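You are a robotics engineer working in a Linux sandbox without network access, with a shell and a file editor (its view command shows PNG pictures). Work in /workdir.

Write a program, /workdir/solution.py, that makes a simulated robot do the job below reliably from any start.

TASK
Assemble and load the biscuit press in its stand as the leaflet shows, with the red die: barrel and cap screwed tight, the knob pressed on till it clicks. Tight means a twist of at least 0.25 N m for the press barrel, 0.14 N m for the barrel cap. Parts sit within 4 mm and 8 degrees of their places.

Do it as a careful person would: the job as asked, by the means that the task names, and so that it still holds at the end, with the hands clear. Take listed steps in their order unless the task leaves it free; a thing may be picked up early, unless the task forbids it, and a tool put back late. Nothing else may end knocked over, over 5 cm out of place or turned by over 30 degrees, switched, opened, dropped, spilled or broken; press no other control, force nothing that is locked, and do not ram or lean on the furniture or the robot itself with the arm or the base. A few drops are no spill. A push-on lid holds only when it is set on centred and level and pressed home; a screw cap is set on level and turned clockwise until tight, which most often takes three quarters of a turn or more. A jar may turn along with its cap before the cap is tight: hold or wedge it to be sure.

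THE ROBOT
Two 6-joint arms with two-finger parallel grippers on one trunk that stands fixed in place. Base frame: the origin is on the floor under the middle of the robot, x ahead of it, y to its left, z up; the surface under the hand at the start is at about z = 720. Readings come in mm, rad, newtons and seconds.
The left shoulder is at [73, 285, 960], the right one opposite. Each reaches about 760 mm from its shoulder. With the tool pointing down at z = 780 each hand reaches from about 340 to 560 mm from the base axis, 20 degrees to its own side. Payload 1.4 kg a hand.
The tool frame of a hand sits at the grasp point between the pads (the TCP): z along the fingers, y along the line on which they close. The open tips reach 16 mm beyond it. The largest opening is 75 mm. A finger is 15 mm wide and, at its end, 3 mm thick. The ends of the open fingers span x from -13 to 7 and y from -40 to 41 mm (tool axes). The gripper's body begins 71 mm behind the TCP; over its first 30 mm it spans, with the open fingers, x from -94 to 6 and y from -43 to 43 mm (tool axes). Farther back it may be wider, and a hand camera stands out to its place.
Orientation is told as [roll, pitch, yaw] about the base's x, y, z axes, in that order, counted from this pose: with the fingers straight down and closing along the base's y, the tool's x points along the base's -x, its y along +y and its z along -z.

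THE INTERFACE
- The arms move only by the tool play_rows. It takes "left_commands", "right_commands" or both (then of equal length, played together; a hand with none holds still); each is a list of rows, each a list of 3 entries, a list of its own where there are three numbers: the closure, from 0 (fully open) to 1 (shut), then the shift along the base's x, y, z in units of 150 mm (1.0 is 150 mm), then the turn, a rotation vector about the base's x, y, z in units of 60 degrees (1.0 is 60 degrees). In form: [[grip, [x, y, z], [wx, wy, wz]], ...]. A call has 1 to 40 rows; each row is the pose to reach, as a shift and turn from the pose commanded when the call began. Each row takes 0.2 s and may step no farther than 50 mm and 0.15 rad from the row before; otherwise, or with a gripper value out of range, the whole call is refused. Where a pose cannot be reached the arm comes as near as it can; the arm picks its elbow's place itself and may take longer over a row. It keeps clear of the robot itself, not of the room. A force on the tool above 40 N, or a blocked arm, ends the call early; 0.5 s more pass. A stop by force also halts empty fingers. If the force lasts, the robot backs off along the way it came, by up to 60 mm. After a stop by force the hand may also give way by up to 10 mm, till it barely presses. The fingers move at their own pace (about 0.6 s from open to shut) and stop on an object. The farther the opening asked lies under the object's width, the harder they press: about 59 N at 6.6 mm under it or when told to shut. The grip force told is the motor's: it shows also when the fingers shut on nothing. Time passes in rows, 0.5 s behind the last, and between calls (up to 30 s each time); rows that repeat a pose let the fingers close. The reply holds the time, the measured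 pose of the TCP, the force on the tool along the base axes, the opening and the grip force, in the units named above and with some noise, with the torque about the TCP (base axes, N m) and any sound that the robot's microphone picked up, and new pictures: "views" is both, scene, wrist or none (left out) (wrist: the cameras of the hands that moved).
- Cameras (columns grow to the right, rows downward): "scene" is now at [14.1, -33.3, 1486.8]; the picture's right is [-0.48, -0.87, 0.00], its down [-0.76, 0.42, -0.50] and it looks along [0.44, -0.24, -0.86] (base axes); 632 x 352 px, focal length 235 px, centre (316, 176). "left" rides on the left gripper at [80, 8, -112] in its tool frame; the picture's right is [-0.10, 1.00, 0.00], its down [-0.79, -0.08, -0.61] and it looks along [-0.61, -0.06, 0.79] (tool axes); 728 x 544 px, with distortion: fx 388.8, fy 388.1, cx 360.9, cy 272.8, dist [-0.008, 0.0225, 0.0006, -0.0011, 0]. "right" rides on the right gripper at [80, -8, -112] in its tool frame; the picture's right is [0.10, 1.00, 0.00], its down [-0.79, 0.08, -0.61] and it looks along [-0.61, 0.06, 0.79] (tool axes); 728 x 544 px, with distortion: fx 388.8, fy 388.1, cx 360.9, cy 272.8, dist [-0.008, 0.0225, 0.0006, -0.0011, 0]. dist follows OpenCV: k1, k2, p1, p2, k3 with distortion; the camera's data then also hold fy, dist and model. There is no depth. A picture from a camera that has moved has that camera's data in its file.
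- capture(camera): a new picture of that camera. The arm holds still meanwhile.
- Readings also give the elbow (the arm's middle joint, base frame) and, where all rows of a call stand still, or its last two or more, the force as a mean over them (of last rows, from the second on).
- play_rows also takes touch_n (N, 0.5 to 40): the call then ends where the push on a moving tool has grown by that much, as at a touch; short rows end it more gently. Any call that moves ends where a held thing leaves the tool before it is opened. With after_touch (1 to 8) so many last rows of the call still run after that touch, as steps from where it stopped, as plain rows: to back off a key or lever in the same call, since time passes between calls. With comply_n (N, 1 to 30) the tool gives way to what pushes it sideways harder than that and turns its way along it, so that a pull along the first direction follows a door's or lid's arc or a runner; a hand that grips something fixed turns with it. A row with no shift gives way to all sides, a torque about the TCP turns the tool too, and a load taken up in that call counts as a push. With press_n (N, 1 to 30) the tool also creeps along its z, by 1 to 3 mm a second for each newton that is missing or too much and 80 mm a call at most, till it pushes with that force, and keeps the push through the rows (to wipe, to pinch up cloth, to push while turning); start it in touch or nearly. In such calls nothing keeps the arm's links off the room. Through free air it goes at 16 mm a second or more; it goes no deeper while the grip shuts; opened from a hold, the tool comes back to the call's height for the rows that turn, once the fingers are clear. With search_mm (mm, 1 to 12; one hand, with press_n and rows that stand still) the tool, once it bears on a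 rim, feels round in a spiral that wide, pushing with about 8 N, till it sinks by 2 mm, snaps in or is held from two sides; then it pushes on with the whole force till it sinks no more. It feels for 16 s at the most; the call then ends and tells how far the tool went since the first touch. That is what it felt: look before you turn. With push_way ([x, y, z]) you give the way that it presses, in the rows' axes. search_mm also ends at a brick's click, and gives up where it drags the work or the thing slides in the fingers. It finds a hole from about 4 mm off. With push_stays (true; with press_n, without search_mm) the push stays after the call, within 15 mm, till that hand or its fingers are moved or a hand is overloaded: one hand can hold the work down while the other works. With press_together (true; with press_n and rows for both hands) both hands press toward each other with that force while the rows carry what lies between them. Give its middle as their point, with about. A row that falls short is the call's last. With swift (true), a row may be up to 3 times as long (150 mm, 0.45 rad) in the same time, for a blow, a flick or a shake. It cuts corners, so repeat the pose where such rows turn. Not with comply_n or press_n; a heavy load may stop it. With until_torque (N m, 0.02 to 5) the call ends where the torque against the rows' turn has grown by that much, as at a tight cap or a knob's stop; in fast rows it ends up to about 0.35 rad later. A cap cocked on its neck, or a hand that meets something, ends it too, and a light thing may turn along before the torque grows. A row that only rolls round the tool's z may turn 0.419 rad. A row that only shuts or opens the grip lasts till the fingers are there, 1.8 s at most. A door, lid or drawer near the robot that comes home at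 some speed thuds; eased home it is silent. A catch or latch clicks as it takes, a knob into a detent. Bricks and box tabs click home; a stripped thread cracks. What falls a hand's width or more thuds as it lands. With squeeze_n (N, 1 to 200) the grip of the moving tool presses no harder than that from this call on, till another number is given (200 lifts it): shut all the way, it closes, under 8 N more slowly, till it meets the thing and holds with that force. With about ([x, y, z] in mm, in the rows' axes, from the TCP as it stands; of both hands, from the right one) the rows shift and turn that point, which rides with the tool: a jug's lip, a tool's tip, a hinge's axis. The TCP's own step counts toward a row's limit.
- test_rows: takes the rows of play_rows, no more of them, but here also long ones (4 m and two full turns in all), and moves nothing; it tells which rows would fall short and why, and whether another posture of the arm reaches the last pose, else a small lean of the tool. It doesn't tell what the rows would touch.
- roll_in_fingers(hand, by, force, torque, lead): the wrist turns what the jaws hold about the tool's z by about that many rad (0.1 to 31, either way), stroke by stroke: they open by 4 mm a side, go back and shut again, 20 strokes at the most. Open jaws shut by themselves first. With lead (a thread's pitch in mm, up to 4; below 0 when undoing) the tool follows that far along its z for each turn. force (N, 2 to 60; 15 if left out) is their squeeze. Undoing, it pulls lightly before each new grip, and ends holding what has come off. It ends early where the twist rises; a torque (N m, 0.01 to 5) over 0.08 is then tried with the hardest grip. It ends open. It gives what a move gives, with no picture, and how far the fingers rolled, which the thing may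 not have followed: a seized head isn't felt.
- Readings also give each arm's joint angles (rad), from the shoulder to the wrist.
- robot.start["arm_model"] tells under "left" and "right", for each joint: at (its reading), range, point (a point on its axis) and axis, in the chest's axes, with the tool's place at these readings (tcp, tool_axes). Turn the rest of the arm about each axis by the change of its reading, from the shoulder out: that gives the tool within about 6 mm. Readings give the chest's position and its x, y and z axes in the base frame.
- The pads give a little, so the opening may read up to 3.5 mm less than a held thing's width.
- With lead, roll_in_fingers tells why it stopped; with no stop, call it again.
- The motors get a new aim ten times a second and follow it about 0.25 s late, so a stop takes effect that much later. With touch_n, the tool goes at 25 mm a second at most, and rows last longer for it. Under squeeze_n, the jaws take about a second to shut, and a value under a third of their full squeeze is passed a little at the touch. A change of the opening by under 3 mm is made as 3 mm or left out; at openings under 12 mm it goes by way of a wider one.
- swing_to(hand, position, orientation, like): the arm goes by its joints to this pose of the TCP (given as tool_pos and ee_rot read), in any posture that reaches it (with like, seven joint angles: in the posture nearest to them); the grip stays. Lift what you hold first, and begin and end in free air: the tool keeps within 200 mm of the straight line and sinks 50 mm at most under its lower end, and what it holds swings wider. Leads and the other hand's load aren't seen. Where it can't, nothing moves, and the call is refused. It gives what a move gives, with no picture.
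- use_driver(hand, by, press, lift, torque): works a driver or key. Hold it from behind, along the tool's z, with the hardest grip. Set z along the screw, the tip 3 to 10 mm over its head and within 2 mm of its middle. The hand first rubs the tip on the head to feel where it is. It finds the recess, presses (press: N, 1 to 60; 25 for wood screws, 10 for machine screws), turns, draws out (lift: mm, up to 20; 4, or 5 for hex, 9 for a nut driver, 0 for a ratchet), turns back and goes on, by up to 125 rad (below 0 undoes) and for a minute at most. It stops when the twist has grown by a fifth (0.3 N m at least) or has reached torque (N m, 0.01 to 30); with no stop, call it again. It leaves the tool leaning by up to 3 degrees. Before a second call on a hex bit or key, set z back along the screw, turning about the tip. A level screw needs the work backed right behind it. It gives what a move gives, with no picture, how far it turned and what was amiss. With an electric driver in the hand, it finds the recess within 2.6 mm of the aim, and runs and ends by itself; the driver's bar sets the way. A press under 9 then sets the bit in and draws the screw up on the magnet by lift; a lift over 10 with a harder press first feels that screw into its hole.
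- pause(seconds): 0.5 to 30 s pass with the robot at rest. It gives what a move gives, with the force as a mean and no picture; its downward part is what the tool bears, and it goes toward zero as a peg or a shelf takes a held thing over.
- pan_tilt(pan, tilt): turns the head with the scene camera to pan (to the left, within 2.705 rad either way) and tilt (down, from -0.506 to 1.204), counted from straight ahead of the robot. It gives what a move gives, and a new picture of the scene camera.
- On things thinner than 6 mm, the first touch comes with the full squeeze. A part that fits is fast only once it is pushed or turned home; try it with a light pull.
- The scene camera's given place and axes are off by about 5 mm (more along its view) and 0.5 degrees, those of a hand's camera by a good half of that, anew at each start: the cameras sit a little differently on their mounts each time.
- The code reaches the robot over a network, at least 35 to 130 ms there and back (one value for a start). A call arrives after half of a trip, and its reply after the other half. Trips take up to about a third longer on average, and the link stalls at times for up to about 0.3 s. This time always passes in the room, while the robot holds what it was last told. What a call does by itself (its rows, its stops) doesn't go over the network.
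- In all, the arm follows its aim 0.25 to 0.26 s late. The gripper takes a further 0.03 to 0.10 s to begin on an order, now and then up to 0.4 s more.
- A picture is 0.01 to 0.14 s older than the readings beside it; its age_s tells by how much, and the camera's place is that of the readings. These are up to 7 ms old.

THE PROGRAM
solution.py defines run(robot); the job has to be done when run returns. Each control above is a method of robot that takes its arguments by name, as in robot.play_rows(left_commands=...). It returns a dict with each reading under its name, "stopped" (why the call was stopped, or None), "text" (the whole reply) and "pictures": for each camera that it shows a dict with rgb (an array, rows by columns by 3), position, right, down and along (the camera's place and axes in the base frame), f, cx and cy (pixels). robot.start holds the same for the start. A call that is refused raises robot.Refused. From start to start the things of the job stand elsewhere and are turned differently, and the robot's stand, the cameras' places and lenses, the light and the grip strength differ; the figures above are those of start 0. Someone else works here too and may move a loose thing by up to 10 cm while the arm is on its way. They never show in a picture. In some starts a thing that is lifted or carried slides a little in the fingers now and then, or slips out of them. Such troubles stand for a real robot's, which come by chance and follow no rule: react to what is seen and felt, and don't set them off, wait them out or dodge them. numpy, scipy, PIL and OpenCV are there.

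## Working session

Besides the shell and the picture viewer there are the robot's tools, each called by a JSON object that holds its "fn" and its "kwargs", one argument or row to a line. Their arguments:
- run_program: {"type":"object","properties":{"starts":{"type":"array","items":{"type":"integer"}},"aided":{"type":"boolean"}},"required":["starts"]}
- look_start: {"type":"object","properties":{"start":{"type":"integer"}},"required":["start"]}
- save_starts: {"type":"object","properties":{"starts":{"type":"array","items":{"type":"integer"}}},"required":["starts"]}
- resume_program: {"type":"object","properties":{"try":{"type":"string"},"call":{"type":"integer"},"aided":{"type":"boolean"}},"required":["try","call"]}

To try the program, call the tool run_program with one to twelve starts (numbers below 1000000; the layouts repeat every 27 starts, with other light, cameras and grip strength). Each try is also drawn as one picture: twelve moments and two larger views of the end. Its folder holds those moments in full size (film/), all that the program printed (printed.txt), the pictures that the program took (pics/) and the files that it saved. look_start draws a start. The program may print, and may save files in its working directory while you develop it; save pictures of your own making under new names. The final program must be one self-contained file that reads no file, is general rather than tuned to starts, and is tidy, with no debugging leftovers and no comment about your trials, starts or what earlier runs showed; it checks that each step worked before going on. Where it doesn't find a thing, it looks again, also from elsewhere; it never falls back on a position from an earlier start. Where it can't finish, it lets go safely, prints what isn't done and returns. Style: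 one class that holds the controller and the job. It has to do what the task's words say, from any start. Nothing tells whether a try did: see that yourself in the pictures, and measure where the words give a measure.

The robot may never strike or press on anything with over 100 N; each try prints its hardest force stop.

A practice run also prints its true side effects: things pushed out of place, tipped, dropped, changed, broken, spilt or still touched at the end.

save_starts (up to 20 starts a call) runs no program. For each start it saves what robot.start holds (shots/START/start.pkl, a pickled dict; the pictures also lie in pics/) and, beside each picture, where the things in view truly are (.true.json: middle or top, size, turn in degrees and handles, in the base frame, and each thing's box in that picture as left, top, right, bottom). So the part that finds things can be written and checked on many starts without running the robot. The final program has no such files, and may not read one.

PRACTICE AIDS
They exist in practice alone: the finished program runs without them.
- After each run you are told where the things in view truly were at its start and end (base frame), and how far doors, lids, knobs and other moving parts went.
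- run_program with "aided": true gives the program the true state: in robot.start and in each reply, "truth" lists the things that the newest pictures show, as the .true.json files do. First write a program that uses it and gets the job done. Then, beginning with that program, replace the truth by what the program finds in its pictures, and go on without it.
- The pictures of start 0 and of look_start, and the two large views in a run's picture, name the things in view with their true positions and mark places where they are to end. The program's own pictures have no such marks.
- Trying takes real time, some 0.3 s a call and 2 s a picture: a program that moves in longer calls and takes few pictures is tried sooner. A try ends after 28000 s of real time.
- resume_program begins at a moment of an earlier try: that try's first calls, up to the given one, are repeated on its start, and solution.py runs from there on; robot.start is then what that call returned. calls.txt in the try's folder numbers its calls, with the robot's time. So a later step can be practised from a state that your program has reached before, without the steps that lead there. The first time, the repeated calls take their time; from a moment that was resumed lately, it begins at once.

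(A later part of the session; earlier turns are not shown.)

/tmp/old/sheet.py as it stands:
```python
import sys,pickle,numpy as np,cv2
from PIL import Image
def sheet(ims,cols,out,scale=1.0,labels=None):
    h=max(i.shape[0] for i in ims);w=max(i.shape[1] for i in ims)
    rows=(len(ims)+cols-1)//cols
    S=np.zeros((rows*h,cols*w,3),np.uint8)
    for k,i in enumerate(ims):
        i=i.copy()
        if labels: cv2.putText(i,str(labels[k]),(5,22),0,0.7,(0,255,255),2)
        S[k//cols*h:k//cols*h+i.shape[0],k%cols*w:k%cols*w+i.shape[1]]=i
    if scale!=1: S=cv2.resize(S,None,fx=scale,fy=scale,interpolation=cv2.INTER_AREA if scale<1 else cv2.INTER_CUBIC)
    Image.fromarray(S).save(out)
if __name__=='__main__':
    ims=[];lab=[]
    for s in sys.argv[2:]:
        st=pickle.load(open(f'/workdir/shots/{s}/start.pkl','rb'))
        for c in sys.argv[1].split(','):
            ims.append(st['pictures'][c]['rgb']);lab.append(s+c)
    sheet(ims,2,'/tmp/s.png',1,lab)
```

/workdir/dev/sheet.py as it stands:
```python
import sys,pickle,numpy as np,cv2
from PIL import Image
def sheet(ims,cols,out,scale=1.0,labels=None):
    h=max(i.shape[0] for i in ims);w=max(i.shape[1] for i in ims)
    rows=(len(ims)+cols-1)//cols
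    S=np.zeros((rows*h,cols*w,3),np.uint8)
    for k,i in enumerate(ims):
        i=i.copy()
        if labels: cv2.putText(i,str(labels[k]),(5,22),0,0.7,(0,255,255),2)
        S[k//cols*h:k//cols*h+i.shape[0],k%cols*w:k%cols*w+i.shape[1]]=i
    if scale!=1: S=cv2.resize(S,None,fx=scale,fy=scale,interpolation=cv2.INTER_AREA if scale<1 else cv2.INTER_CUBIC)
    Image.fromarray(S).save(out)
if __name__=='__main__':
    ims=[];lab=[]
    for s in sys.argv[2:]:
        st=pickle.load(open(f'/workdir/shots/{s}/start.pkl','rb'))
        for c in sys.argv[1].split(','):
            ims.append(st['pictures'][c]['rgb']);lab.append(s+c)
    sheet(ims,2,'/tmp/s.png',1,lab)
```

{"fn": "run_program", "kwargs": {
  "starts": [141,142,143,145,146,147,148,149,150,154,157,178]
}}

```text
start 141: the program ran to its end; ended at 1192 s after 442 calls; force stops 0; side effects: none; picture: runs/057_start141/film.png
truly, at the start (base frame, mm): press stand middle [637.0, -131.0, 744.0], turned -167.0 degrees; winged nose ring middle [434.0, -101.0, 742.0], turned -38.0 degrees; flower die middle [374.0, 193.0, 734.0], turned 148.0 degrees; dough log middle [636.0, -259.0, 765.0], turned 38.0 degrees; plunger middle [525.0, -258.0, 763.0], turned 72.0 degrees; press barrel middle [487.0, 2.0, 757.0], turned -27.0 degrees; barrel cap middle [393.0, 76.0, 739.0], turned 103.0 degrees; plunger knob middle [402.0, -249.0, 744.0], turned -171.0 degrees; sugared doughnut middle [528.0, -519.0, 888.0]; sugared doughnut middle [530.0, -638.0, 888.0]; white prep board middle [512.0, 51.0, 725.0], turned -92.0 degrees; doughnut tray middle [575.0, -580.0, 878.0], turned -90.0 degrees; sugared doughnut middle [620.0, -521.0, 888.0]; clover die middle [527.0, 316.0, 734.0], turned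 -92.0 degrees; cooking apple middle [471.0, -474.0, 666.0], turned -8.0 degrees; cooking apple middle [479.0, -567.0, 666.0], turned -29.0 degrees
truly, at the end (base frame, mm): press stand middle [638.0, -131.0, 744.0], turned -167.0 degrees; winged nose ring middle [638.0, -131.0, 758.0], turned 12.0 degrees; dough log middle [742.0, -285.0, 740.0], turned -1.0 degrees; plunger middle [525.0, -258.0, 763.0], turned 72.0 degrees; press barrel middle [638.0, -131.0, 809.0], turned 115.0 degrees; barrel cap middle [393.0, 76.0, 739.0], turned 103.0 degrees; plunger knob middle [402.0, -249.0, 744.0], turned -171.0 degrees; sugared doughnut middle [528.0, -519.0, 888.0]; clover die middle [527.0, 316.0, 734.0], turned -92.0 degrees; doughnut tray middle [575.0, -580.0, 878.0], turned -90.0 degrees; sugared doughnut middle [620.0, -521.0, 888.0]; cooking apple middle [471.0, -474.0, 666.0], turned -8.0 degrees; ring die middle [606.0, 288.0, 734.0], turned -92.0 degrees; cooking apple middle [479.0, -567.0, 666.0], turned -29.0 degrees; sugared doughnut middle [621.0, -638.0, 888.0]
truly, parts that move: pasta roller crank turns from 0 (shut) to 360 (open) degrees: -0 at the start, -0 to -0 on the way, -0 at the end; pasta roller front roll turns from 0 (shut) to 360 (open) degrees: 0 at the start, 0 to 0 on the way, 0 at the end; cooking apple basket slides from 0 (shut) to 250 (open) mm: 0 at the start, 0 to 0 on the way, 0 at the end; pasta roller back roll turns from 0 (shut) to 360 (open) degrees: -0 at the start, -0 to -0 on the way, -0 at the end
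Looking for the barrel again.
Recovering from a stop: stopped in row 5 (right hand): the held thing left the tool; the commanded pose is now the measured one.
Looking for the barrel again.
Recovering from a stop: stopped in row 7 (right hand): the held thing left the tool; the commanded pose is now the measured one.
Looking for the dough again.
Recovering from a stop: stopped in row 6 (right hand): the held thing left the tool; the commanded pose is now the measured one.
Looking for the dough again.
Looking for the dough again.
Looking for the dough again.
Not done: fitting the dough, plunger, cap, knob (the dough was not found).

start 142: the program ran to its end; ended at 1480 s after 665 calls; force stops 0; side effects: none; picture: runs/057_start142/film.png
truly, at the start (base frame, mm): press stand middle [587.0, 52.0, 744.0], turned -161.0 degrees; winged nose ring middle [440.0, 228.0, 742.0], turned -85.0 degrees; flower die middle [382.0, 60.0, 734.0], turned 24.0 degrees; dough log middle [587.0, -148.0, 765.0], turned -35.0 degrees; plunger middle [540.0, -308.0, 763.0], turned 112.0 degrees; press barrel middle [369.0, 357.0, 757.0], turned -34.0 degrees; barrel cap middle [430.0, -270.0, 739.0], turned -63.0 degrees; plunger knob middle [354.0, -175.0, 744.0], turned -105.0 degrees; white prep board middle [479.0, 47.0, 725.0], turned -91.0 degrees; sugared doughnut middle [478.0, -519.0, 888.0]; cooking apple middle [421.0, -474.0, 666.0], turned -8.0 degrees; clover die middle [487.0, 312.0, 734.0], turned -91.0 degrees; doughnut tray middle [525.0, -580.0, 878.0], turned -90.0 degrees; cooking apple middle [535.0, -467.0, 666.0], turned 2.0 degrees; ring die middle [567.0, 286.0, 734.0], turned -91.0 degrees
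truly, at the end (base frame, mm): press stand middle [588.0, 51.0, 744.0], turned -161.0 degrees; winged nose ring middle [588.0, 51.0, 758.0], turned -162.0 degrees; plunger middle [587.0, 51.0, 862.0], turned -155.0 degrees; press barrel middle [588.0, 51.0, 809.0], turned -43.0 degrees; barrel cap middle [588.0, 51.0, 857.0], turned 156.0 degrees; plunger knob middle [587.0, 51.0, 898.0], turned -13.0 degrees; sugared doughnut middle [478.0, -519.0, 888.0]; clover die middle [487.0, 312.0, 734.0], turned -91.0 degrees; sugared doughnut middle [570.0, -521.0, 888.0]; doughnut tray middle [525.0, -580.0, 878.0], turned -90.0 degrees; sugared doughnut middle [480.0, -638.0, 888.0]; cooking apple middle [421.0, -474.0, 666.0], turned -8.0 degrees; ring die middle [567.0, 286.0, 734.0], turned -91.0 degrees; sugared doughnut middle [571.0, -638.0, 888.0]; cooking apple middle [429.0, -567.0, 666.0], turned -29.0 degrees; cooking apple middle [535.0, -467.0, 666.0], turned 2.0 degrees
truly, parts that move: pasta roller crank turns from 0 (shut) to 360 (open) degrees: -0 at the start, -0 to -0 on the way, -0 at the end; pasta roller front roll turns from 0 (shut) to 360 (open) degrees: 0 at the start, 0 to 0 on the way, 0 at the end; cooking apple basket slides from 0 (shut) to 250 (open) mm: 0 at the start, 0 to 0 on the way, 0 at the end; pasta roller back roll turns from 0 (shut) to 360 (open) degrees: -0 at the start, -0 to -0 on the way, -0 at the end
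The press is assembled and loaded: the barrel stood 0.66 N m, the cap stood 0.43 N m, and the knob clicked.

start 143: the program ran to its end; ended at 1171 s after 504 calls; force stops 0; side effects: none; picture: runs/057_start143/film.png
truly, at the start (base frame, mm): press stand middle [369.0, 11.0, 744.0], turned -163.0 degrees; winged nose ring middle [366.0, 254.0, 742.0], turned 13.0 degrees; flower die middle [305.0, 160.0, 732.0], turned 155.0 degrees; dough log middle [518.0, 27.0, 765.0], turned 73.0 degrees; plunger middle [464.0, -298.0, 763.0], turned -101.0 degrees; press barrel middle [589.0, 55.0, 757.0], turned 6.0 degrees; barrel cap middle [387.0, -221.0, 739.0], turned -172.0 degrees; plunger knob middle [471.0, -124.0, 744.0], turned 84.0 degrees; white prep board middle [455.0, 0.0, 725.0], turned -90.0 degrees; sugared doughnut middle [478.0, -569.0, 888.0]; clover die middle [460.0, 265.0, 734.0], turned -90.0 degrees; ring die middle [540.0, 240.0, 734.0], turned -90.0 degrees; cooking apple middle [421.0, -524.0, 666.0], turned -8.0 degrees; pasta roller crank middle [803.0, -245.0, 928.0], turned to -0.0 degrees (shut 0.0, open 360.0); doughnut tray middle [525.0, -630.0, 878.0], turned -90.0 degrees; cooking apple middle [535.0, -517.0, 666.0], turned 2.0 degrees
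truly, at the end (base frame, mm): press stand middle [369.0, 11.0, 744.0], turned -163.0 degrees; winged nose ring middle [368.0, 11.0, 758.0], turned 16.0 degrees; plunger middle [368.0, 11.0, 862.0], turned 6.0 degrees; press barrel middle [369.0, 11.0, 809.0], turned -33.0 degrees; barrel cap middle [369.0, 11.0, 857.0], turned 131.0 degrees; plunger knob middle [368.0, 11.0, 898.0], turned -159.0 degrees; clover die middle [460.0, 265.0, 734.0], turned -90.0 degrees; sugared doughnut middle [570.0, -571.0, 888.0]; doughnut tray middle [525.0, -630.0, 878.0], turned -90.0 degrees; ring die middle [540.0, 240.0, 734.0], turned -90.0 degrees; sugared doughnut middle [480.0, -688.0, 888.0]; cooking apple middle [421.0, -524.0, 666.0], turned -8.0 degrees; cooking apple middle [429.0, -617.0, 666.0], turned -29.0 degrees
truly, parts that move: pasta roller crank turns from 0 (shut) to 360 (open) degrees: -0 at the start, -0 to -0 on the way, -0 at the end; cooking apple basket slides from 0 (shut) to 250 (open) mm: 0 at the start, 0 to 0 on the way, 0 at the end
Recovering from a stop: stopped in row 4 (right hand): the held thing left the tool; the commanded pose is now the measured one.
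Looking for the die again.
Looking for the barrel again.
The press is assembled and loaded: the barrel stood 0.53 N m, the cap stood 0.51 N m, and the knob clicked.

start 145: the program ran to its end; ended at 1137 s after 487 calls; force stops 0; side effects: none; picture: runs/057_start145/film.png
truly, at the start (base frame, mm): press stand middle [370.0, -17.0, 744.0], turned -30.0 degrees; winged nose ring middle [386.0, 209.0, 742.0], turned 98.0 degrees; flower die middle [342.0, 314.0, 734.0], turned 95.0 degrees; dough log middle [643.0, -239.0, 740.0], turned 93.0 degrees; plunger middle [404.0, -213.0, 763.0], turned -173.0 degrees; press barrel middle [611.0, -135.0, 754.0], turned 20.0 degrees; barrel cap middle [548.0, 13.0, 739.0], turned -55.0 degrees; plunger knob middle [482.0, -151.0, 744.0], turned 45.0 degrees; sugared doughnut middle [478.0, -569.0, 888.0]; doughnut tray middle [525.0, -630.0, 878.0], turned -90.0 degrees; sugared doughnut middle [480.0, -688.0, 888.0]; sugared doughnut middle [570.0, -571.0, 888.0]; white prep board middle [455.0, 0.0, 725.0], turned -90.0 degrees; clover die middle [460.0, 265.0, 734.0], turned -90.0 degrees; cooking apple middle [421.0, -524.0, 666.0], turned -8.0 degrees; sugared doughnut middle [571.0, -688.0, 888.0]
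truly, at the end (base frame, mm): press stand middle [370.0, -17.0, 744.0], turned -31.0 degrees; winged nose ring middle [370.0, -17.0, 758.0], turned -31.0 degrees; plunger middle [370.0, -17.0, 862.0], turned 173.0 degrees; press barrel middle [370.0, -17.0, 809.0], turned 86.0 degrees; barrel cap middle [370.0, -16.0, 857.0], turned 104.0 degrees; plunger knob middle [370.0, -17.0, 898.0], turned 115.0 degrees; sugared doughnut middle [478.0, -569.0, 888.0]; clover die middle [460.0, 265.0, 734.0], turned -90.0 degrees; sugared doughnut middle [570.0, -571.0, 888.0]; doughnut tray middle [525.0, -630.0, 878.0], turned -90.0 degrees; sugared doughnut middle [480.0, -688.0, 888.0]; ring die middle [540.0, 240.0, 734.0], turned -90.0 degrees; cooking apple middle [421.0, -524.0, 666.0], turned -8.0 degrees; sugared doughnut middle [571.0, -688.0, 888.0]; cooking apple middle [429.0, -617.0, 666.0], turned -29.0 degrees; cooking apple middle [535.0, -517.0, 666.0], turned 2.0 degrees
truly, parts that move: pasta roller crank turns from 0 (shut) to 360 (open) degrees: -0 at the start, -0 to -0 on the way, -0 at the end; pasta roller front roll turns from 0 (shut) to 360 (open) degrees: 0 at the start, 0 to 0 on the way, 0 at the end; cooking apple basket slides from 0 (shut) to 250 (open) mm: 0 at the start, 0 to 0 on the way, 0 at the end
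The press is assembled and loaded: the barrel stood 0.59 N m, the cap stood 0.51 N m, and the knob clicked.

start 146: the program ran to its end; ended at 1131 s after 469 calls; force stops 0; side effects: none; picture: runs/057_start146/film.png
truly, at the start (base frame, mm): press stand middle [434.0, -26.0, 744.0], turned -161.0 degrees; winged nose ring middle [318.0, 323.0, 742.0], turned 132.0 degrees; flower die middle [279.0, 29.0, 734.0], turned 56.0 degrees; dough log middle [500.0, -364.0, 765.0], turned -54.0 degrees; plunger middle [484.0, -289.0, 763.0], turned -20.0 degrees; press barrel middle [386.0, 134.0, 757.0], turned 134.0 degrees; barrel cap middle [474.0, -198.0, 739.0], turned 142.0 degrees; plunger knob middle [288.0, -158.0, 744.0], turned 78.0 degrees; white prep board middle [401.0, -8.0, 725.0], turned -94.0 degrees; sugared doughnut middle [378.0, -569.0, 888.0]; sugared doughnut middle [470.0, -571.0, 888.0]; doughnut tray middle [425.0, -630.0, 878.0], turned -90.0 degrees; pasta roller crank middle [703.0, -245.0, 928.0], turned to -0.0 degrees (shut 0.0, open 360.0); clover die middle [425.0, 256.0, 734.0], turned -94.0 degrees; cooking apple middle [321.0, -524.0, 666.0], turned -8.0 degrees; cooking apple middle [435.0, -517.0, 666.0], turned 2.0 degrees
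truly, at the end (base frame, mm): press stand middle [434.0, -26.0, 744.0], turned -161.0 degrees; winged nose ring middle [434.0, -26.0, 758.0], turned 18.0 degrees; plunger middle [434.0, -26.0, 862.0], turned 40.0 degrees; press barrel middle [434.0, -26.0, 809.0], turned -121.0 degrees; barrel cap middle [434.0, -26.0, 857.0], turned 28.0 degrees; plunger knob middle [434.0, -26.0, 898.0], turned 5.0 degrees; sugared doughnut middle [378.0, -569.0, 888.0]; doughnut tray middle [425.0, -630.0, 878.0], turned -90.0 degrees; clover die middle [426.0, 256.0, 734.0], turned -94.0 degrees; sugared doughnut middle [380.0, -688.0, 888.0]; cooking apple middle [321.0, -524.0, 666.0], turned -8.0 degrees; ring die middle [503.0, 225.0, 734.0], turned -94.0 degrees; sugared doughnut middle [471.0, -688.0, 888.0]; cooking apple middle [435.0, -517.0, 666.0], turned 2.0 degrees; cooking apple middle [329.0, -617.0, 666.0], turned -29.0 degrees; cooking apple basket middle [409.0, -618.0, 669.0], slid to 0.0 (shut 0.0, open 250.0)
truly, parts that move: pasta roller crank turns from 0 (shut) to 360 (open) degrees: -0 at the start, -0 to -0 on the way, -0 at the end; cooking apple basket slides from 0 (shut) to 250 (open) mm: 0 at the start, 0 to 0 on the way, 0 at the end
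Looking for the barrel again.
The press is assembled and loaded: the barrel stood 0.67 N m, the cap stood 0.54 N m, and the knob clicked.

start 147: the program ran to its end; ended at 265 s after 78 calls; force stops 0; side effects: none; picture: runs/057_start147/film.png
truly, at the start (base frame, mm): press stand middle [383.0, -109.0, 744.0], turned -89.0 degrees; winged nose ring middle [266.0, 12.0, 742.0], turned 5.0 degrees; flower die middle [362.0, 80.0, 734.0], turned -53.0 degrees; dough log middle [510.0, -156.0, 765.0], turned -78.0 degrees; plunger middle [325.0, -340.0, 763.0], turned -13.0 degrees; press barrel middle [524.0, -35.0, 757.0], turned 115.0 degrees; barrel cap middle [553.0, -269.0, 737.0], turned 163.0 degrees; plunger knob middle [265.0, -132.0, 744.0], turned -14.0 degrees; white prep board middle [403.0, -109.0, 725.0], turned -89.0 degrees; clover die middle [406.0, 156.0, 734.0], turned -89.0 degrees; ring die middle [486.0, 132.0, 734.0], turned -89.0 degrees; cooking apple middle [371.0, -624.0, 666.0], turned -8.0 degrees; pasta roller crank middle [753.0, -345.0, 928.0], turned to -0.0 degrees (shut 0.0, open 360.0)
truly, at the end (base frame, mm): press stand middle [383.0, -109.0, 744.0], turned -89.0 degrees; winged nose ring middle [266.0, 12.0, 742.0], turned 5.0 degrees; flower die middle [362.0, 80.0, 734.0], turned -53.0 degrees; dough log middle [510.0, -156.0, 765.0], turned -78.0 degrees; plunger middle [325.0, -340.0, 763.0], turned -13.0 degrees; press barrel middle [642.0, -10.0, 747.0], turned -176.0 degrees; barrel cap middle [553.0, -269.0, 737.0], turned 163.0 degrees; plunger knob middle [265.0, -132.0, 744.0], turned -14.0 degrees; sugared doughnut middle [428.0, -669.0, 888.0]; clover die middle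 [406.0, 156.0, 734.0], turned -89.0 degrees; white prep board middle [403.0, -109.0, 725.0], turned -89.0 degrees; ring die middle [486.0, 132.0, 734.0], turned -89.0 degrees; doughnut tray middle [475.0, -730.0, 878.0], turned -90.0 degrees; cooking apple middle [371.0, -624.0, 666.0], turned -8.0 degrees
truly, parts that move: pasta roller crank turns from 0 (shut) to 360 (open) degrees: -0 at the start, -0 to -0 on the way, -0 at the end
Recovering from a stop: stopped in row 8 (right hand): the held thing left the tool; the commanded pose is now the measured one.
Looking for the barrel again.
Looking for the barrel again.
Not done: fitting the ring, die, barrel, dough, plunger, cap, knob (the barrel is out of reach).

start 148: the program ran to its end; ended at 1146 s after 486 calls; force stops 0; side effects: none; picture: runs/057_start148/film.png
truly, at the start (base frame, mm): press stand middle [325.0, -65.0, 744.0], turned -51.0 degrees; winged nose ring middle [355.0, 237.0, 742.0], turned 154.0 degrees; flower die middle [317.0, 343.0, 734.0], turned 94.0 degrees; dough log middle [314.0, -233.0, 765.0], turned -100.0 degrees; plunger middle [416.0, -249.0, 763.0], turned -54.0 degrees; press barrel middle [548.0, 149.0, 757.0], turned 133.0 degrees; barrel cap middle [540.0, 14.0, 739.0], turned -53.0 degrees; plunger knob middle [514.0, -254.0, 744.0], turned 102.0 degrees; white prep board middle [412.0, 53.0, 725.0], turned -92.0 degrees; clover die middle [427.0, 318.0, 734.0], turned -92.0 degrees; ring die middle [506.0, 290.0, 734.0], turned -92.0 degrees
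truly, at the end (base frame, mm): press stand middle [325.0, -64.0, 744.0], turned -51.0 degrees; winged nose ring middle [325.0, -64.0, 758.0], turned 128.0 degrees; plunger middle [325.0, -64.0, 862.0], turned -124.0 degrees; press barrel middle [325.0, -64.0, 809.0], turned -51.0 degrees; barrel cap middle [325.0, -64.0, 857.0], turned 119.0 degrees; plunger knob middle [325.0, -64.0, 898.0], turned 96.0 degrees; sugared doughnut middle [428.0, -519.0, 888.0]; clover die middle [427.0, 318.0, 734.0], turned -92.0 degrees; sugared doughnut middle [520.0, -521.0, 888.0]; doughnut tray middle [475.0, -580.0, 878.0], turned -90.0 degrees; sugared doughnut middle [430.0, -638.0, 888.0]; ring die middle [506.0, 290.0, 734.0], turned -92.0 degrees; cooking apple middle [371.0, -474.0, 666.0], turned -8.0 degrees; cooking apple middle [379.0, -567.0, 666.0], turned -29.0 degrees; cooking apple middle [485.0, -467.0, 666.0], turned 2.0 degrees; cooking apple basket middle [459.0, -568.0, 669.0], slid to 0.0 (shut 0.0, open 250.0)
truly, parts that move: cooking apple basket slides from 0 (shut) to 250 (open) mm: 0 at the start, 0 to 0 on the way, 0 at the end; pasta roller crank turns from 0 (shut) to 360 (open) degrees: -0 at the start, -0 to -0 on the way, -0 at the end
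Looking for the plunger again.
The press is assembled and loaded: the barrel stood 0.62 N m, the cap stood 0.62 N m, and the knob clicked.

start 149: the program ran to its end; ended at 1105 s after 480 calls; force stops 0; side effects: none; picture: runs/057_start149/film.png
truly, at the start (base frame, mm): press stand middle [445.0, 169.0, 744.0], turned -13.0 degrees; winged nose ring middle [622.0, 108.0, 742.0], turned -8.0 degrees; flower die middle [514.0, 288.0, 734.0], turned -132.0 degrees; dough log middle [477.0, -185.0, 765.0], turned -35.0 degrees; plunger middle [444.0, -257.0, 763.0], turned 163.0 degrees; press barrel middle [601.0, -9.0, 757.0], turned 52.0 degrees; barrel cap middle [613.0, -217.0, 739.0], turned -56.0 degrees; plunger knob middle [383.0, -127.0, 744.0], turned 20.0 degrees; white prep board middle [503.0, 94.0, 725.0], turned -94.0 degrees; clover die middle [528.0, 358.0, 734.0], turned -94.0 degrees; ring die middle [606.0, 327.0, 734.0], turned -94.0 degrees
truly, at the end (base frame, mm): press stand middle [445.0, 169.0, 744.0], turned -13.0 degrees; winged nose ring middle [444.0, 169.0, 758.0], turned -14.0 degrees; plunger middle [444.0, 169.0, 862.0], turned -134.0 degrees; press barrel middle [444.0, 169.0, 809.0], turned 81.0 degrees; barrel cap middle [444.0, 169.0, 857.0], turned -177.0 degrees; plunger knob middle [444.0, 169.0, 898.0], turned 37.0 degrees; sugared doughnut middle [528.0, -469.0, 888.0]; doughnut tray middle [575.0, -530.0, 878.0], turned -90.0 degrees; clover die middle [528.0, 358.0, 734.0], turned -94.0 degrees; sugared doughnut middle [620.0, -471.0, 888.0]; cooking apple middle [471.0, -424.0, 666.0], turned -8.0 degrees; sugared doughnut middle [621.0, -588.0, 888.0]; cooking apple middle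 [479.0, -517.0, 666.0], turned -29.0 degrees; ring die middle [606.0, 327.0, 734.0], turned -94.0 degrees; white prep board middle [503.0, 94.0, 725.0], turned -94.0 degrees; cooking apple middle [585.0, -417.0, 666.0], turned 2.0 degrees
truly, parts that move: pasta roller crank turns from 0 (shut) to 360 (open) degrees: -0 at the start, -0 to -0 on the way, -0 at the end; cooking apple basket slides from 0 (shut) to 250 (open) mm: 0 at the start, 0 to 0 on the way, 0 at the end
Looking for the barrel again.
Looking for the cap again.
The press is assembled and loaded: the barrel stood 0.60 N m, the cap stood 0.48 N m, and the knob clicked.

start 150: the program ran to its end; ended at 1128 s after 478 calls; force stops 0; side effects: none; picture: runs/057_start150/film.png
truly, at the start (base frame, mm): press stand middle [398.0, 63.0, 744.0], turned -116.0 degrees; winged nose ring middle [356.0, 408.0, 742.0], turned 40.0 degrees; flower die middle [315.0, 240.0, 733.0], turned 8.0 degrees; dough log middle [534.0, 197.0, 765.0], turned 58.0 degrees; plunger middle [548.0, -227.0, 758.0], turned 52.0 degrees; press barrel middle [401.0, 270.0, 757.0], turned 82.0 degrees; barrel cap middle [420.0, -184.0, 739.0], turned 139.0 degrees; plunger knob middle [563.0, 29.0, 744.0], turned -32.0 degrees; white prep board middle [457.0, 155.0, 725.0], turned -91.0 degrees; sugared doughnut middle [478.0, -419.0, 888.0]; clover die middle [469.0, 420.0, 734.0], turned -91.0 degrees; sugared doughnut middle [570.0, -421.0, 888.0]; cooking apple middle [421.0, -374.0, 666.0], turned -8.0 degrees; ring die middle [548.0, 393.0, 734.0], turned -91.0 degrees; doughnut tray middle [525.0, -480.0, 878.0], turned -90.0 degrees
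truly, at the end (base frame, mm): press stand middle [398.0, 64.0, 744.0], turned -117.0 degrees; winged nose ring middle [398.0, 64.0, 758.0], turned -117.0 degrees; plunger middle [397.0, 65.0, 862.0], turned -125.0 degrees; press barrel middle [398.0, 64.0, 809.0], turned -86.0 degrees; barrel cap middle [398.0, 64.0, 857.0], turned 1.0 degrees; plunger knob middle [397.0, 65.0, 898.0], turned -27.0 degrees; sugared doughnut middle [478.0, -419.0, 888.0]; sugared doughnut middle [480.0, -538.0, 888.0]; doughnut tray middle [525.0, -480.0, 878.0], turned -90.0 degrees; clover die middle [469.0, 420.0, 734.0], turned -92.0 degrees; sugared doughnut middle [570.0, -421.0, 888.0]; sugared doughnut middle [571.0, -538.0, 888.0]; ring die middle [548.0, 393.0, 734.0], turned -92.0 degrees; cooking apple middle [421.0, -374.0, 666.0], turned -8.0 degrees; white prep board middle [457.0, 155.0, 725.0], turned -92.0 degrees; cooking apple middle [429.0, -467.0, 666.0], turned -29.0 degrees
truly, parts that move: cooking apple basket slides from 0 (shut) to 250 (open) mm: 0 at the start, 0 to 0 on the way, 0 at the end; pasta roller crank turns from 0 (shut) to 360 (open) degrees: -0 at the start, -0 to -0 on the way, -0 at the end
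Looking for the barrel again.
The press is assembled and loaded: the barrel stood 0.86 N m, the cap stood 0.40 N m, and the knob clicked.

start 154: the program ran to its end; ended at 1177 s after 522 calls; force stops 0; side effects: none; picture: runs/057_start154/film.png
truly, at the start (base frame, mm): press stand middle [481.0, 103.0, 744.0], turned -125.0 degrees; winged nose ring middle [424.0, 355.0, 742.0], turned 177.0 degrees; flower die middle [446.0, 254.0, 734.0], turned -75.0 degrees; dough log middle [505.0, -30.0, 765.0], turned -156.0 degrees; plunger middle [715.0, -251.0, 758.0], turned -158.0 degrees; press barrel middle [679.0, 93.0, 757.0], turned -34.0 degrees; barrel cap middle [546.0, -160.0, 739.0], turned -169.0 degrees; plunger knob middle [440.0, -196.0, 744.0], turned 19.0 degrees; sugared doughnut middle [578.0, -519.0, 888.0]; sugared doughnut middle [580.0, -638.0, 888.0]; doughnut tray middle [625.0, -580.0, 878.0], turned -90.0 degrees; sugared doughnut middle [670.0, -521.0, 888.0]; cooking apple middle [521.0, -474.0, 666.0], turned -8.0 degrees; cooking apple middle [529.0, -567.0, 666.0], turned -29.0 degrees; sugared doughnut middle [671.0, -638.0, 888.0]; cooking apple middle [522.0, -664.0, 666.0], turned -4.0 degrees
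truly, at the end (base frame, mm): press stand middle [482.0, 103.0, 744.0], turned -125.0 degrees; winged nose ring middle [482.0, 103.0, 758.0], turned -126.0 degrees; plunger middle [482.0, 104.0, 862.0], turned -127.0 degrees; press barrel middle [482.0, 103.0, 809.0], turned -28.0 degrees; barrel cap middle [482.0, 103.0, 857.0], turned 87.0 degrees; plunger knob middle [482.0, 104.0, 898.0], turned -13.0 degrees; sugared doughnut middle [578.0, -519.0, 888.0]; clover die middle [541.0, 300.0, 734.0], turned -88.0 degrees; sugared doughnut middle [580.0, -638.0, 888.0]; cooking apple middle [521.0, -474.0, 666.0], turned -8.0 degrees; doughnut tray middle [625.0, -580.0, 878.0], turned -90.0 degrees; sugared doughnut middle [670.0, -521.0, 888.0]
truly, parts that move: pasta roller crank turns from 0 (shut) to 360 (open) degrees: -0 at the start, -0 to -0 on the way, -0 at the end; cooking apple basket slides from 0 (shut) to 250 (open) mm: 0 at the start, 0 to 0 on the way, 0 at the end
The press is assembled and loaded: the barrel stood 0.59 N m, the cap stood 0.66 N m, and the knob clicked.

start 157: the program ran to its end; ended at 1174 s after 483 calls; force stops 0; side effects: none; picture: runs/057_start157/film.png
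truly, at the start (base frame, mm): press stand middle [501.0, 74.0, 744.0], turned 120.0 degrees; winged nose ring middle [306.0, 123.0, 742.0], turned 126.0 degrees; flower die middle [363.0, 32.0, 734.0], turned 167.0 degrees; dough log middle [438.0, -51.0, 765.0], turned -60.0 degrees; plunger middle [549.0, -164.0, 763.0], turned -26.0 degrees; press barrel middle [590.0, -26.0, 757.0], turned 126.0 degrees; barrel cap middle [636.0, 149.0, 739.0], turned 132.0 degrees; plunger knob middle [754.0, -128.0, 744.0], turned -98.0 degrees; clover die middle [319.0, 283.0, 734.0], turned -47.0 degrees; ring die middle [394.0, 320.0, 734.0], turned -47.0 degrees; white prep board middle [497.0, 87.0, 725.0], turned -47.0 degrees; green prep board middle [537.0, 113.0, 590.0], turned -45.0 degrees
truly, at the end (base frame, mm): press stand middle [501.0, 74.0, 744.0], turned 119.0 degrees; winged nose ring middle [501.0, 74.0, 758.0], turned 119.0 degrees; plunger middle [501.0, 74.0, 862.0], turned -65.0 degrees; press barrel middle [501.0, 74.0, 809.0], turned 158.0 degrees; barrel cap middle [501.0, 74.0, 857.0], turned -81.0 degrees; plunger knob middle [501.0, 74.0, 898.0], turned -148.0 degrees; clover die middle [319.0, 283.0, 734.0], turned -47.0 degrees; ring die middle [394.0, 320.0, 734.0], turned -47.0 degrees; biscuit press leaflet middle [665.0, 429.0, 1006.0], turned -47.0 degrees; white prep board middle [497.0, 87.0, 725.0], turned -47.0 degrees
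truly, parts that move: pasta roller crank turns from 0 (shut) to 360 (open) degrees: -0 at the start, -0 to -0 on the way, -0 at the end; cooking apple basket slides from 0 (shut) to 250 (open) mm: 0 at the start, 0 to 0 on the way, 0 at the end
Looking for the barrel again.
The press is assembled and loaded: the barrel stood 0.66 N m, the cap stood 0.53 N m, and the knob clicked.

start 178: the program ran to its end; ended at 2689 s after 940 calls; force stops 0; side effects: none; picture: runs/057_start178/film.png
truly, at the start (base frame, mm): press stand middle [564.0, -151.0, 744.0], turned 136.0 degrees; winged nose ring middle [442.0, 33.0, 742.0], turned 4.0 degrees; flower die middle [364.0, -43.0, 734.0], turned -99.0 degrees; dough log middle [515.0, -432.0, 765.0], turned 8.0 degrees; plunger middle [386.0, -183.0, 763.0], turned -64.0 degrees; press barrel middle [561.0, 19.0, 757.0], turned -69.0 degrees; barrel cap middle [595.0, -307.0, 737.0], turned -47.0 degrees; plunger knob middle [386.0, -388.0, 744.0], turned 38.0 degrees; white prep board middle [454.0, -96.0, 725.0], turned -92.0 degrees; clover die middle [470.0, 168.0, 734.0], turned -92.0 degrees; ring die middle [549.0, 140.0, 734.0], turned -92.0 degrees
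truly, at the end (base frame, mm): press stand middle [564.0, -151.0, 744.0], turned 136.0 degrees; winged nose ring middle [566.0, -150.0, 765.0], turned -44.0 degrees; plunger middle [587.0, -137.0, 865.0], turned -88.0 degrees; press barrel middle [576.0, -144.0, 814.0], turned -163.0 degrees; barrel cap middle [577.0, -142.0, 883.0], turned -64.0 degrees; plunger knob middle [386.0, -388.0, 744.0], turned 38.0 degrees; sugared doughnut middle [478.0, -669.0, 888.0]; clover die middle [470.0, 168.0, 734.0], turned -92.0 degrees; white prep board middle [454.0, -96.0, 725.0], turned -92.0 degrees; sugared doughnut middle [570.0, -671.0, 888.0]
truly, parts that move: pasta roller crank turns from 0 (shut) to 360 (open) degrees: -0 at the start, -0 to -0 on the way, -0 at the end; cooking apple basket slides from 0 (shut) to 250 (open) mm: 0 at the start, 0 to 0 on the way, 0 at the end; pasta roller front roll turns from 0 (shut) to 360 (open) degrees: 0 at the start, 0 to 0 on the way, 0 at the end
Looking for the cap again.
Looking for the cap again.
Looking for the cap again.
Looking for the cap again.
Looking for the cap again.
Looking for the cap again.
Looking for the cap again.
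Looking for the cap again.
Looking for the cap again.
Looking for the cap again.
Looking for the cap again.
Looking for the cap again.
Looking for the cap again.
Looking for the cap again.
Looking for the cap again.
Looking for the cap again.
Looking for the cap again.
Looking for the cap again.
Not done: fitting the cap, knob (it failed at every attempt).
```

```bash
cd /workdir
ls runs/057_start178 runs/057_start178/pics | head -30; ls runs/057_start178/pics | wc -l; cat dev/ps.py; head -c 1500 runs/057_start178/calls.txt
```

```text
runs/057_start178:
calls.txt
film
film.png
pics
printed.txt
solution.py

runs/057_start178/pics:
000_left.json
000_left.png
000_right.json
000_right.png
000_scene.json
000_scene.png
004_scene.json
004_scene.png
007_left.json
007_left.png
010_left.json
010_left.png
012_left.json
012_left.png
015_left.json
015_left.png
017_left.json
017_left.png
021_right.json
021_right.png
024_right.json
648
import glob,numpy as np
from PIL import Image
from sheet import sheet
def ps(d,ns,cols=4,scale=0.5,out='/tmp/s.png'):
    ims=[np.ascontiguousarray(np.array(Image.open(glob.glob(f'/workdir/runs/{d}/pics/{n:03d}_*.png')[0]).convert('RGB'))[::-1,::-1]) for n in ns]
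    sheet(ims,cols,out,scale,ns)
1 3.4 s play_rows
2 5.0 s play_rows
3 6.3 s pan_tilt
4 13.7 s play_rows
5 14.5 s play_rows
6 19.2 s play_rows
7 20.0 s play_rows
8 22.6 s play_rows
9 23.4 s play_rows
10 25.4 s play_rows
11 26.2 s play_rows
12 28.1 s play_rows
13 28.9 s play_rows
14 31.1 s play_rows
15 34.7 s play_rows
16 35.6 s play_rows
17 40.0 s play_rows
18 40.9 s play_rows
19 43.7 s play_rows
20 44.5 s play_rows
21 46.5 s play_rows
22 47.3 s play_rows
23 49.2 s play_rows
24 50.0 s play_rows
25 81.6 s play_rows
26 86.5 s play_rows
27 87.3 s play_rows
28 90.2 s play_rows
29 91.0 s play_rows
30 92.8 s play_rows
31 93.6 s play_rows
32 96.3 s play_rows
33 98.7 s play_rows
34 100.2 s play_rows
35 101.3 s pause
36 102.7 s play_rows
37 103.6 s play_rows
38 112.6 s play_rows
39 115.6 s play_rows
40 116.4 s play_rows
41 119.2 s play_rows
42 121.6 s play_rows
43 124.0 s play_rows
44 125.3 s play_rows
45 126.1 s play_rows
46 127.1 s play_rows
47 129.1 s play_rows
48 129.9 s play_rows
49 134.8 s play_rows
50 139.3 s play_rows
51 140.1 s play_rows
52 143.5 s play_rows
53 144.3 s play_rows
54 147.5 s play_rows
55 148.3 s play_rows
56 150.9 s play_rows
57 153.4 s play_rows
58 155.8 s play_rows
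59 157.3 s play_rows
60 158.4 s pause
61 159.9 s play_rows
62 160.7 s play_rows
63 164.8 s play_rows
64 165.7 s play_rows
65 168.4 s play_rows
66 170.8 s play_rows
67 171.6 s play_rows
68 174.3 s play_rows
69 176.7 s play_rows
70 179.1 s play_rows
71 181.6 s play_rows
72 183.4 s play_rows
73 184.4 s play_rows
74 185.2 s play_rows
```

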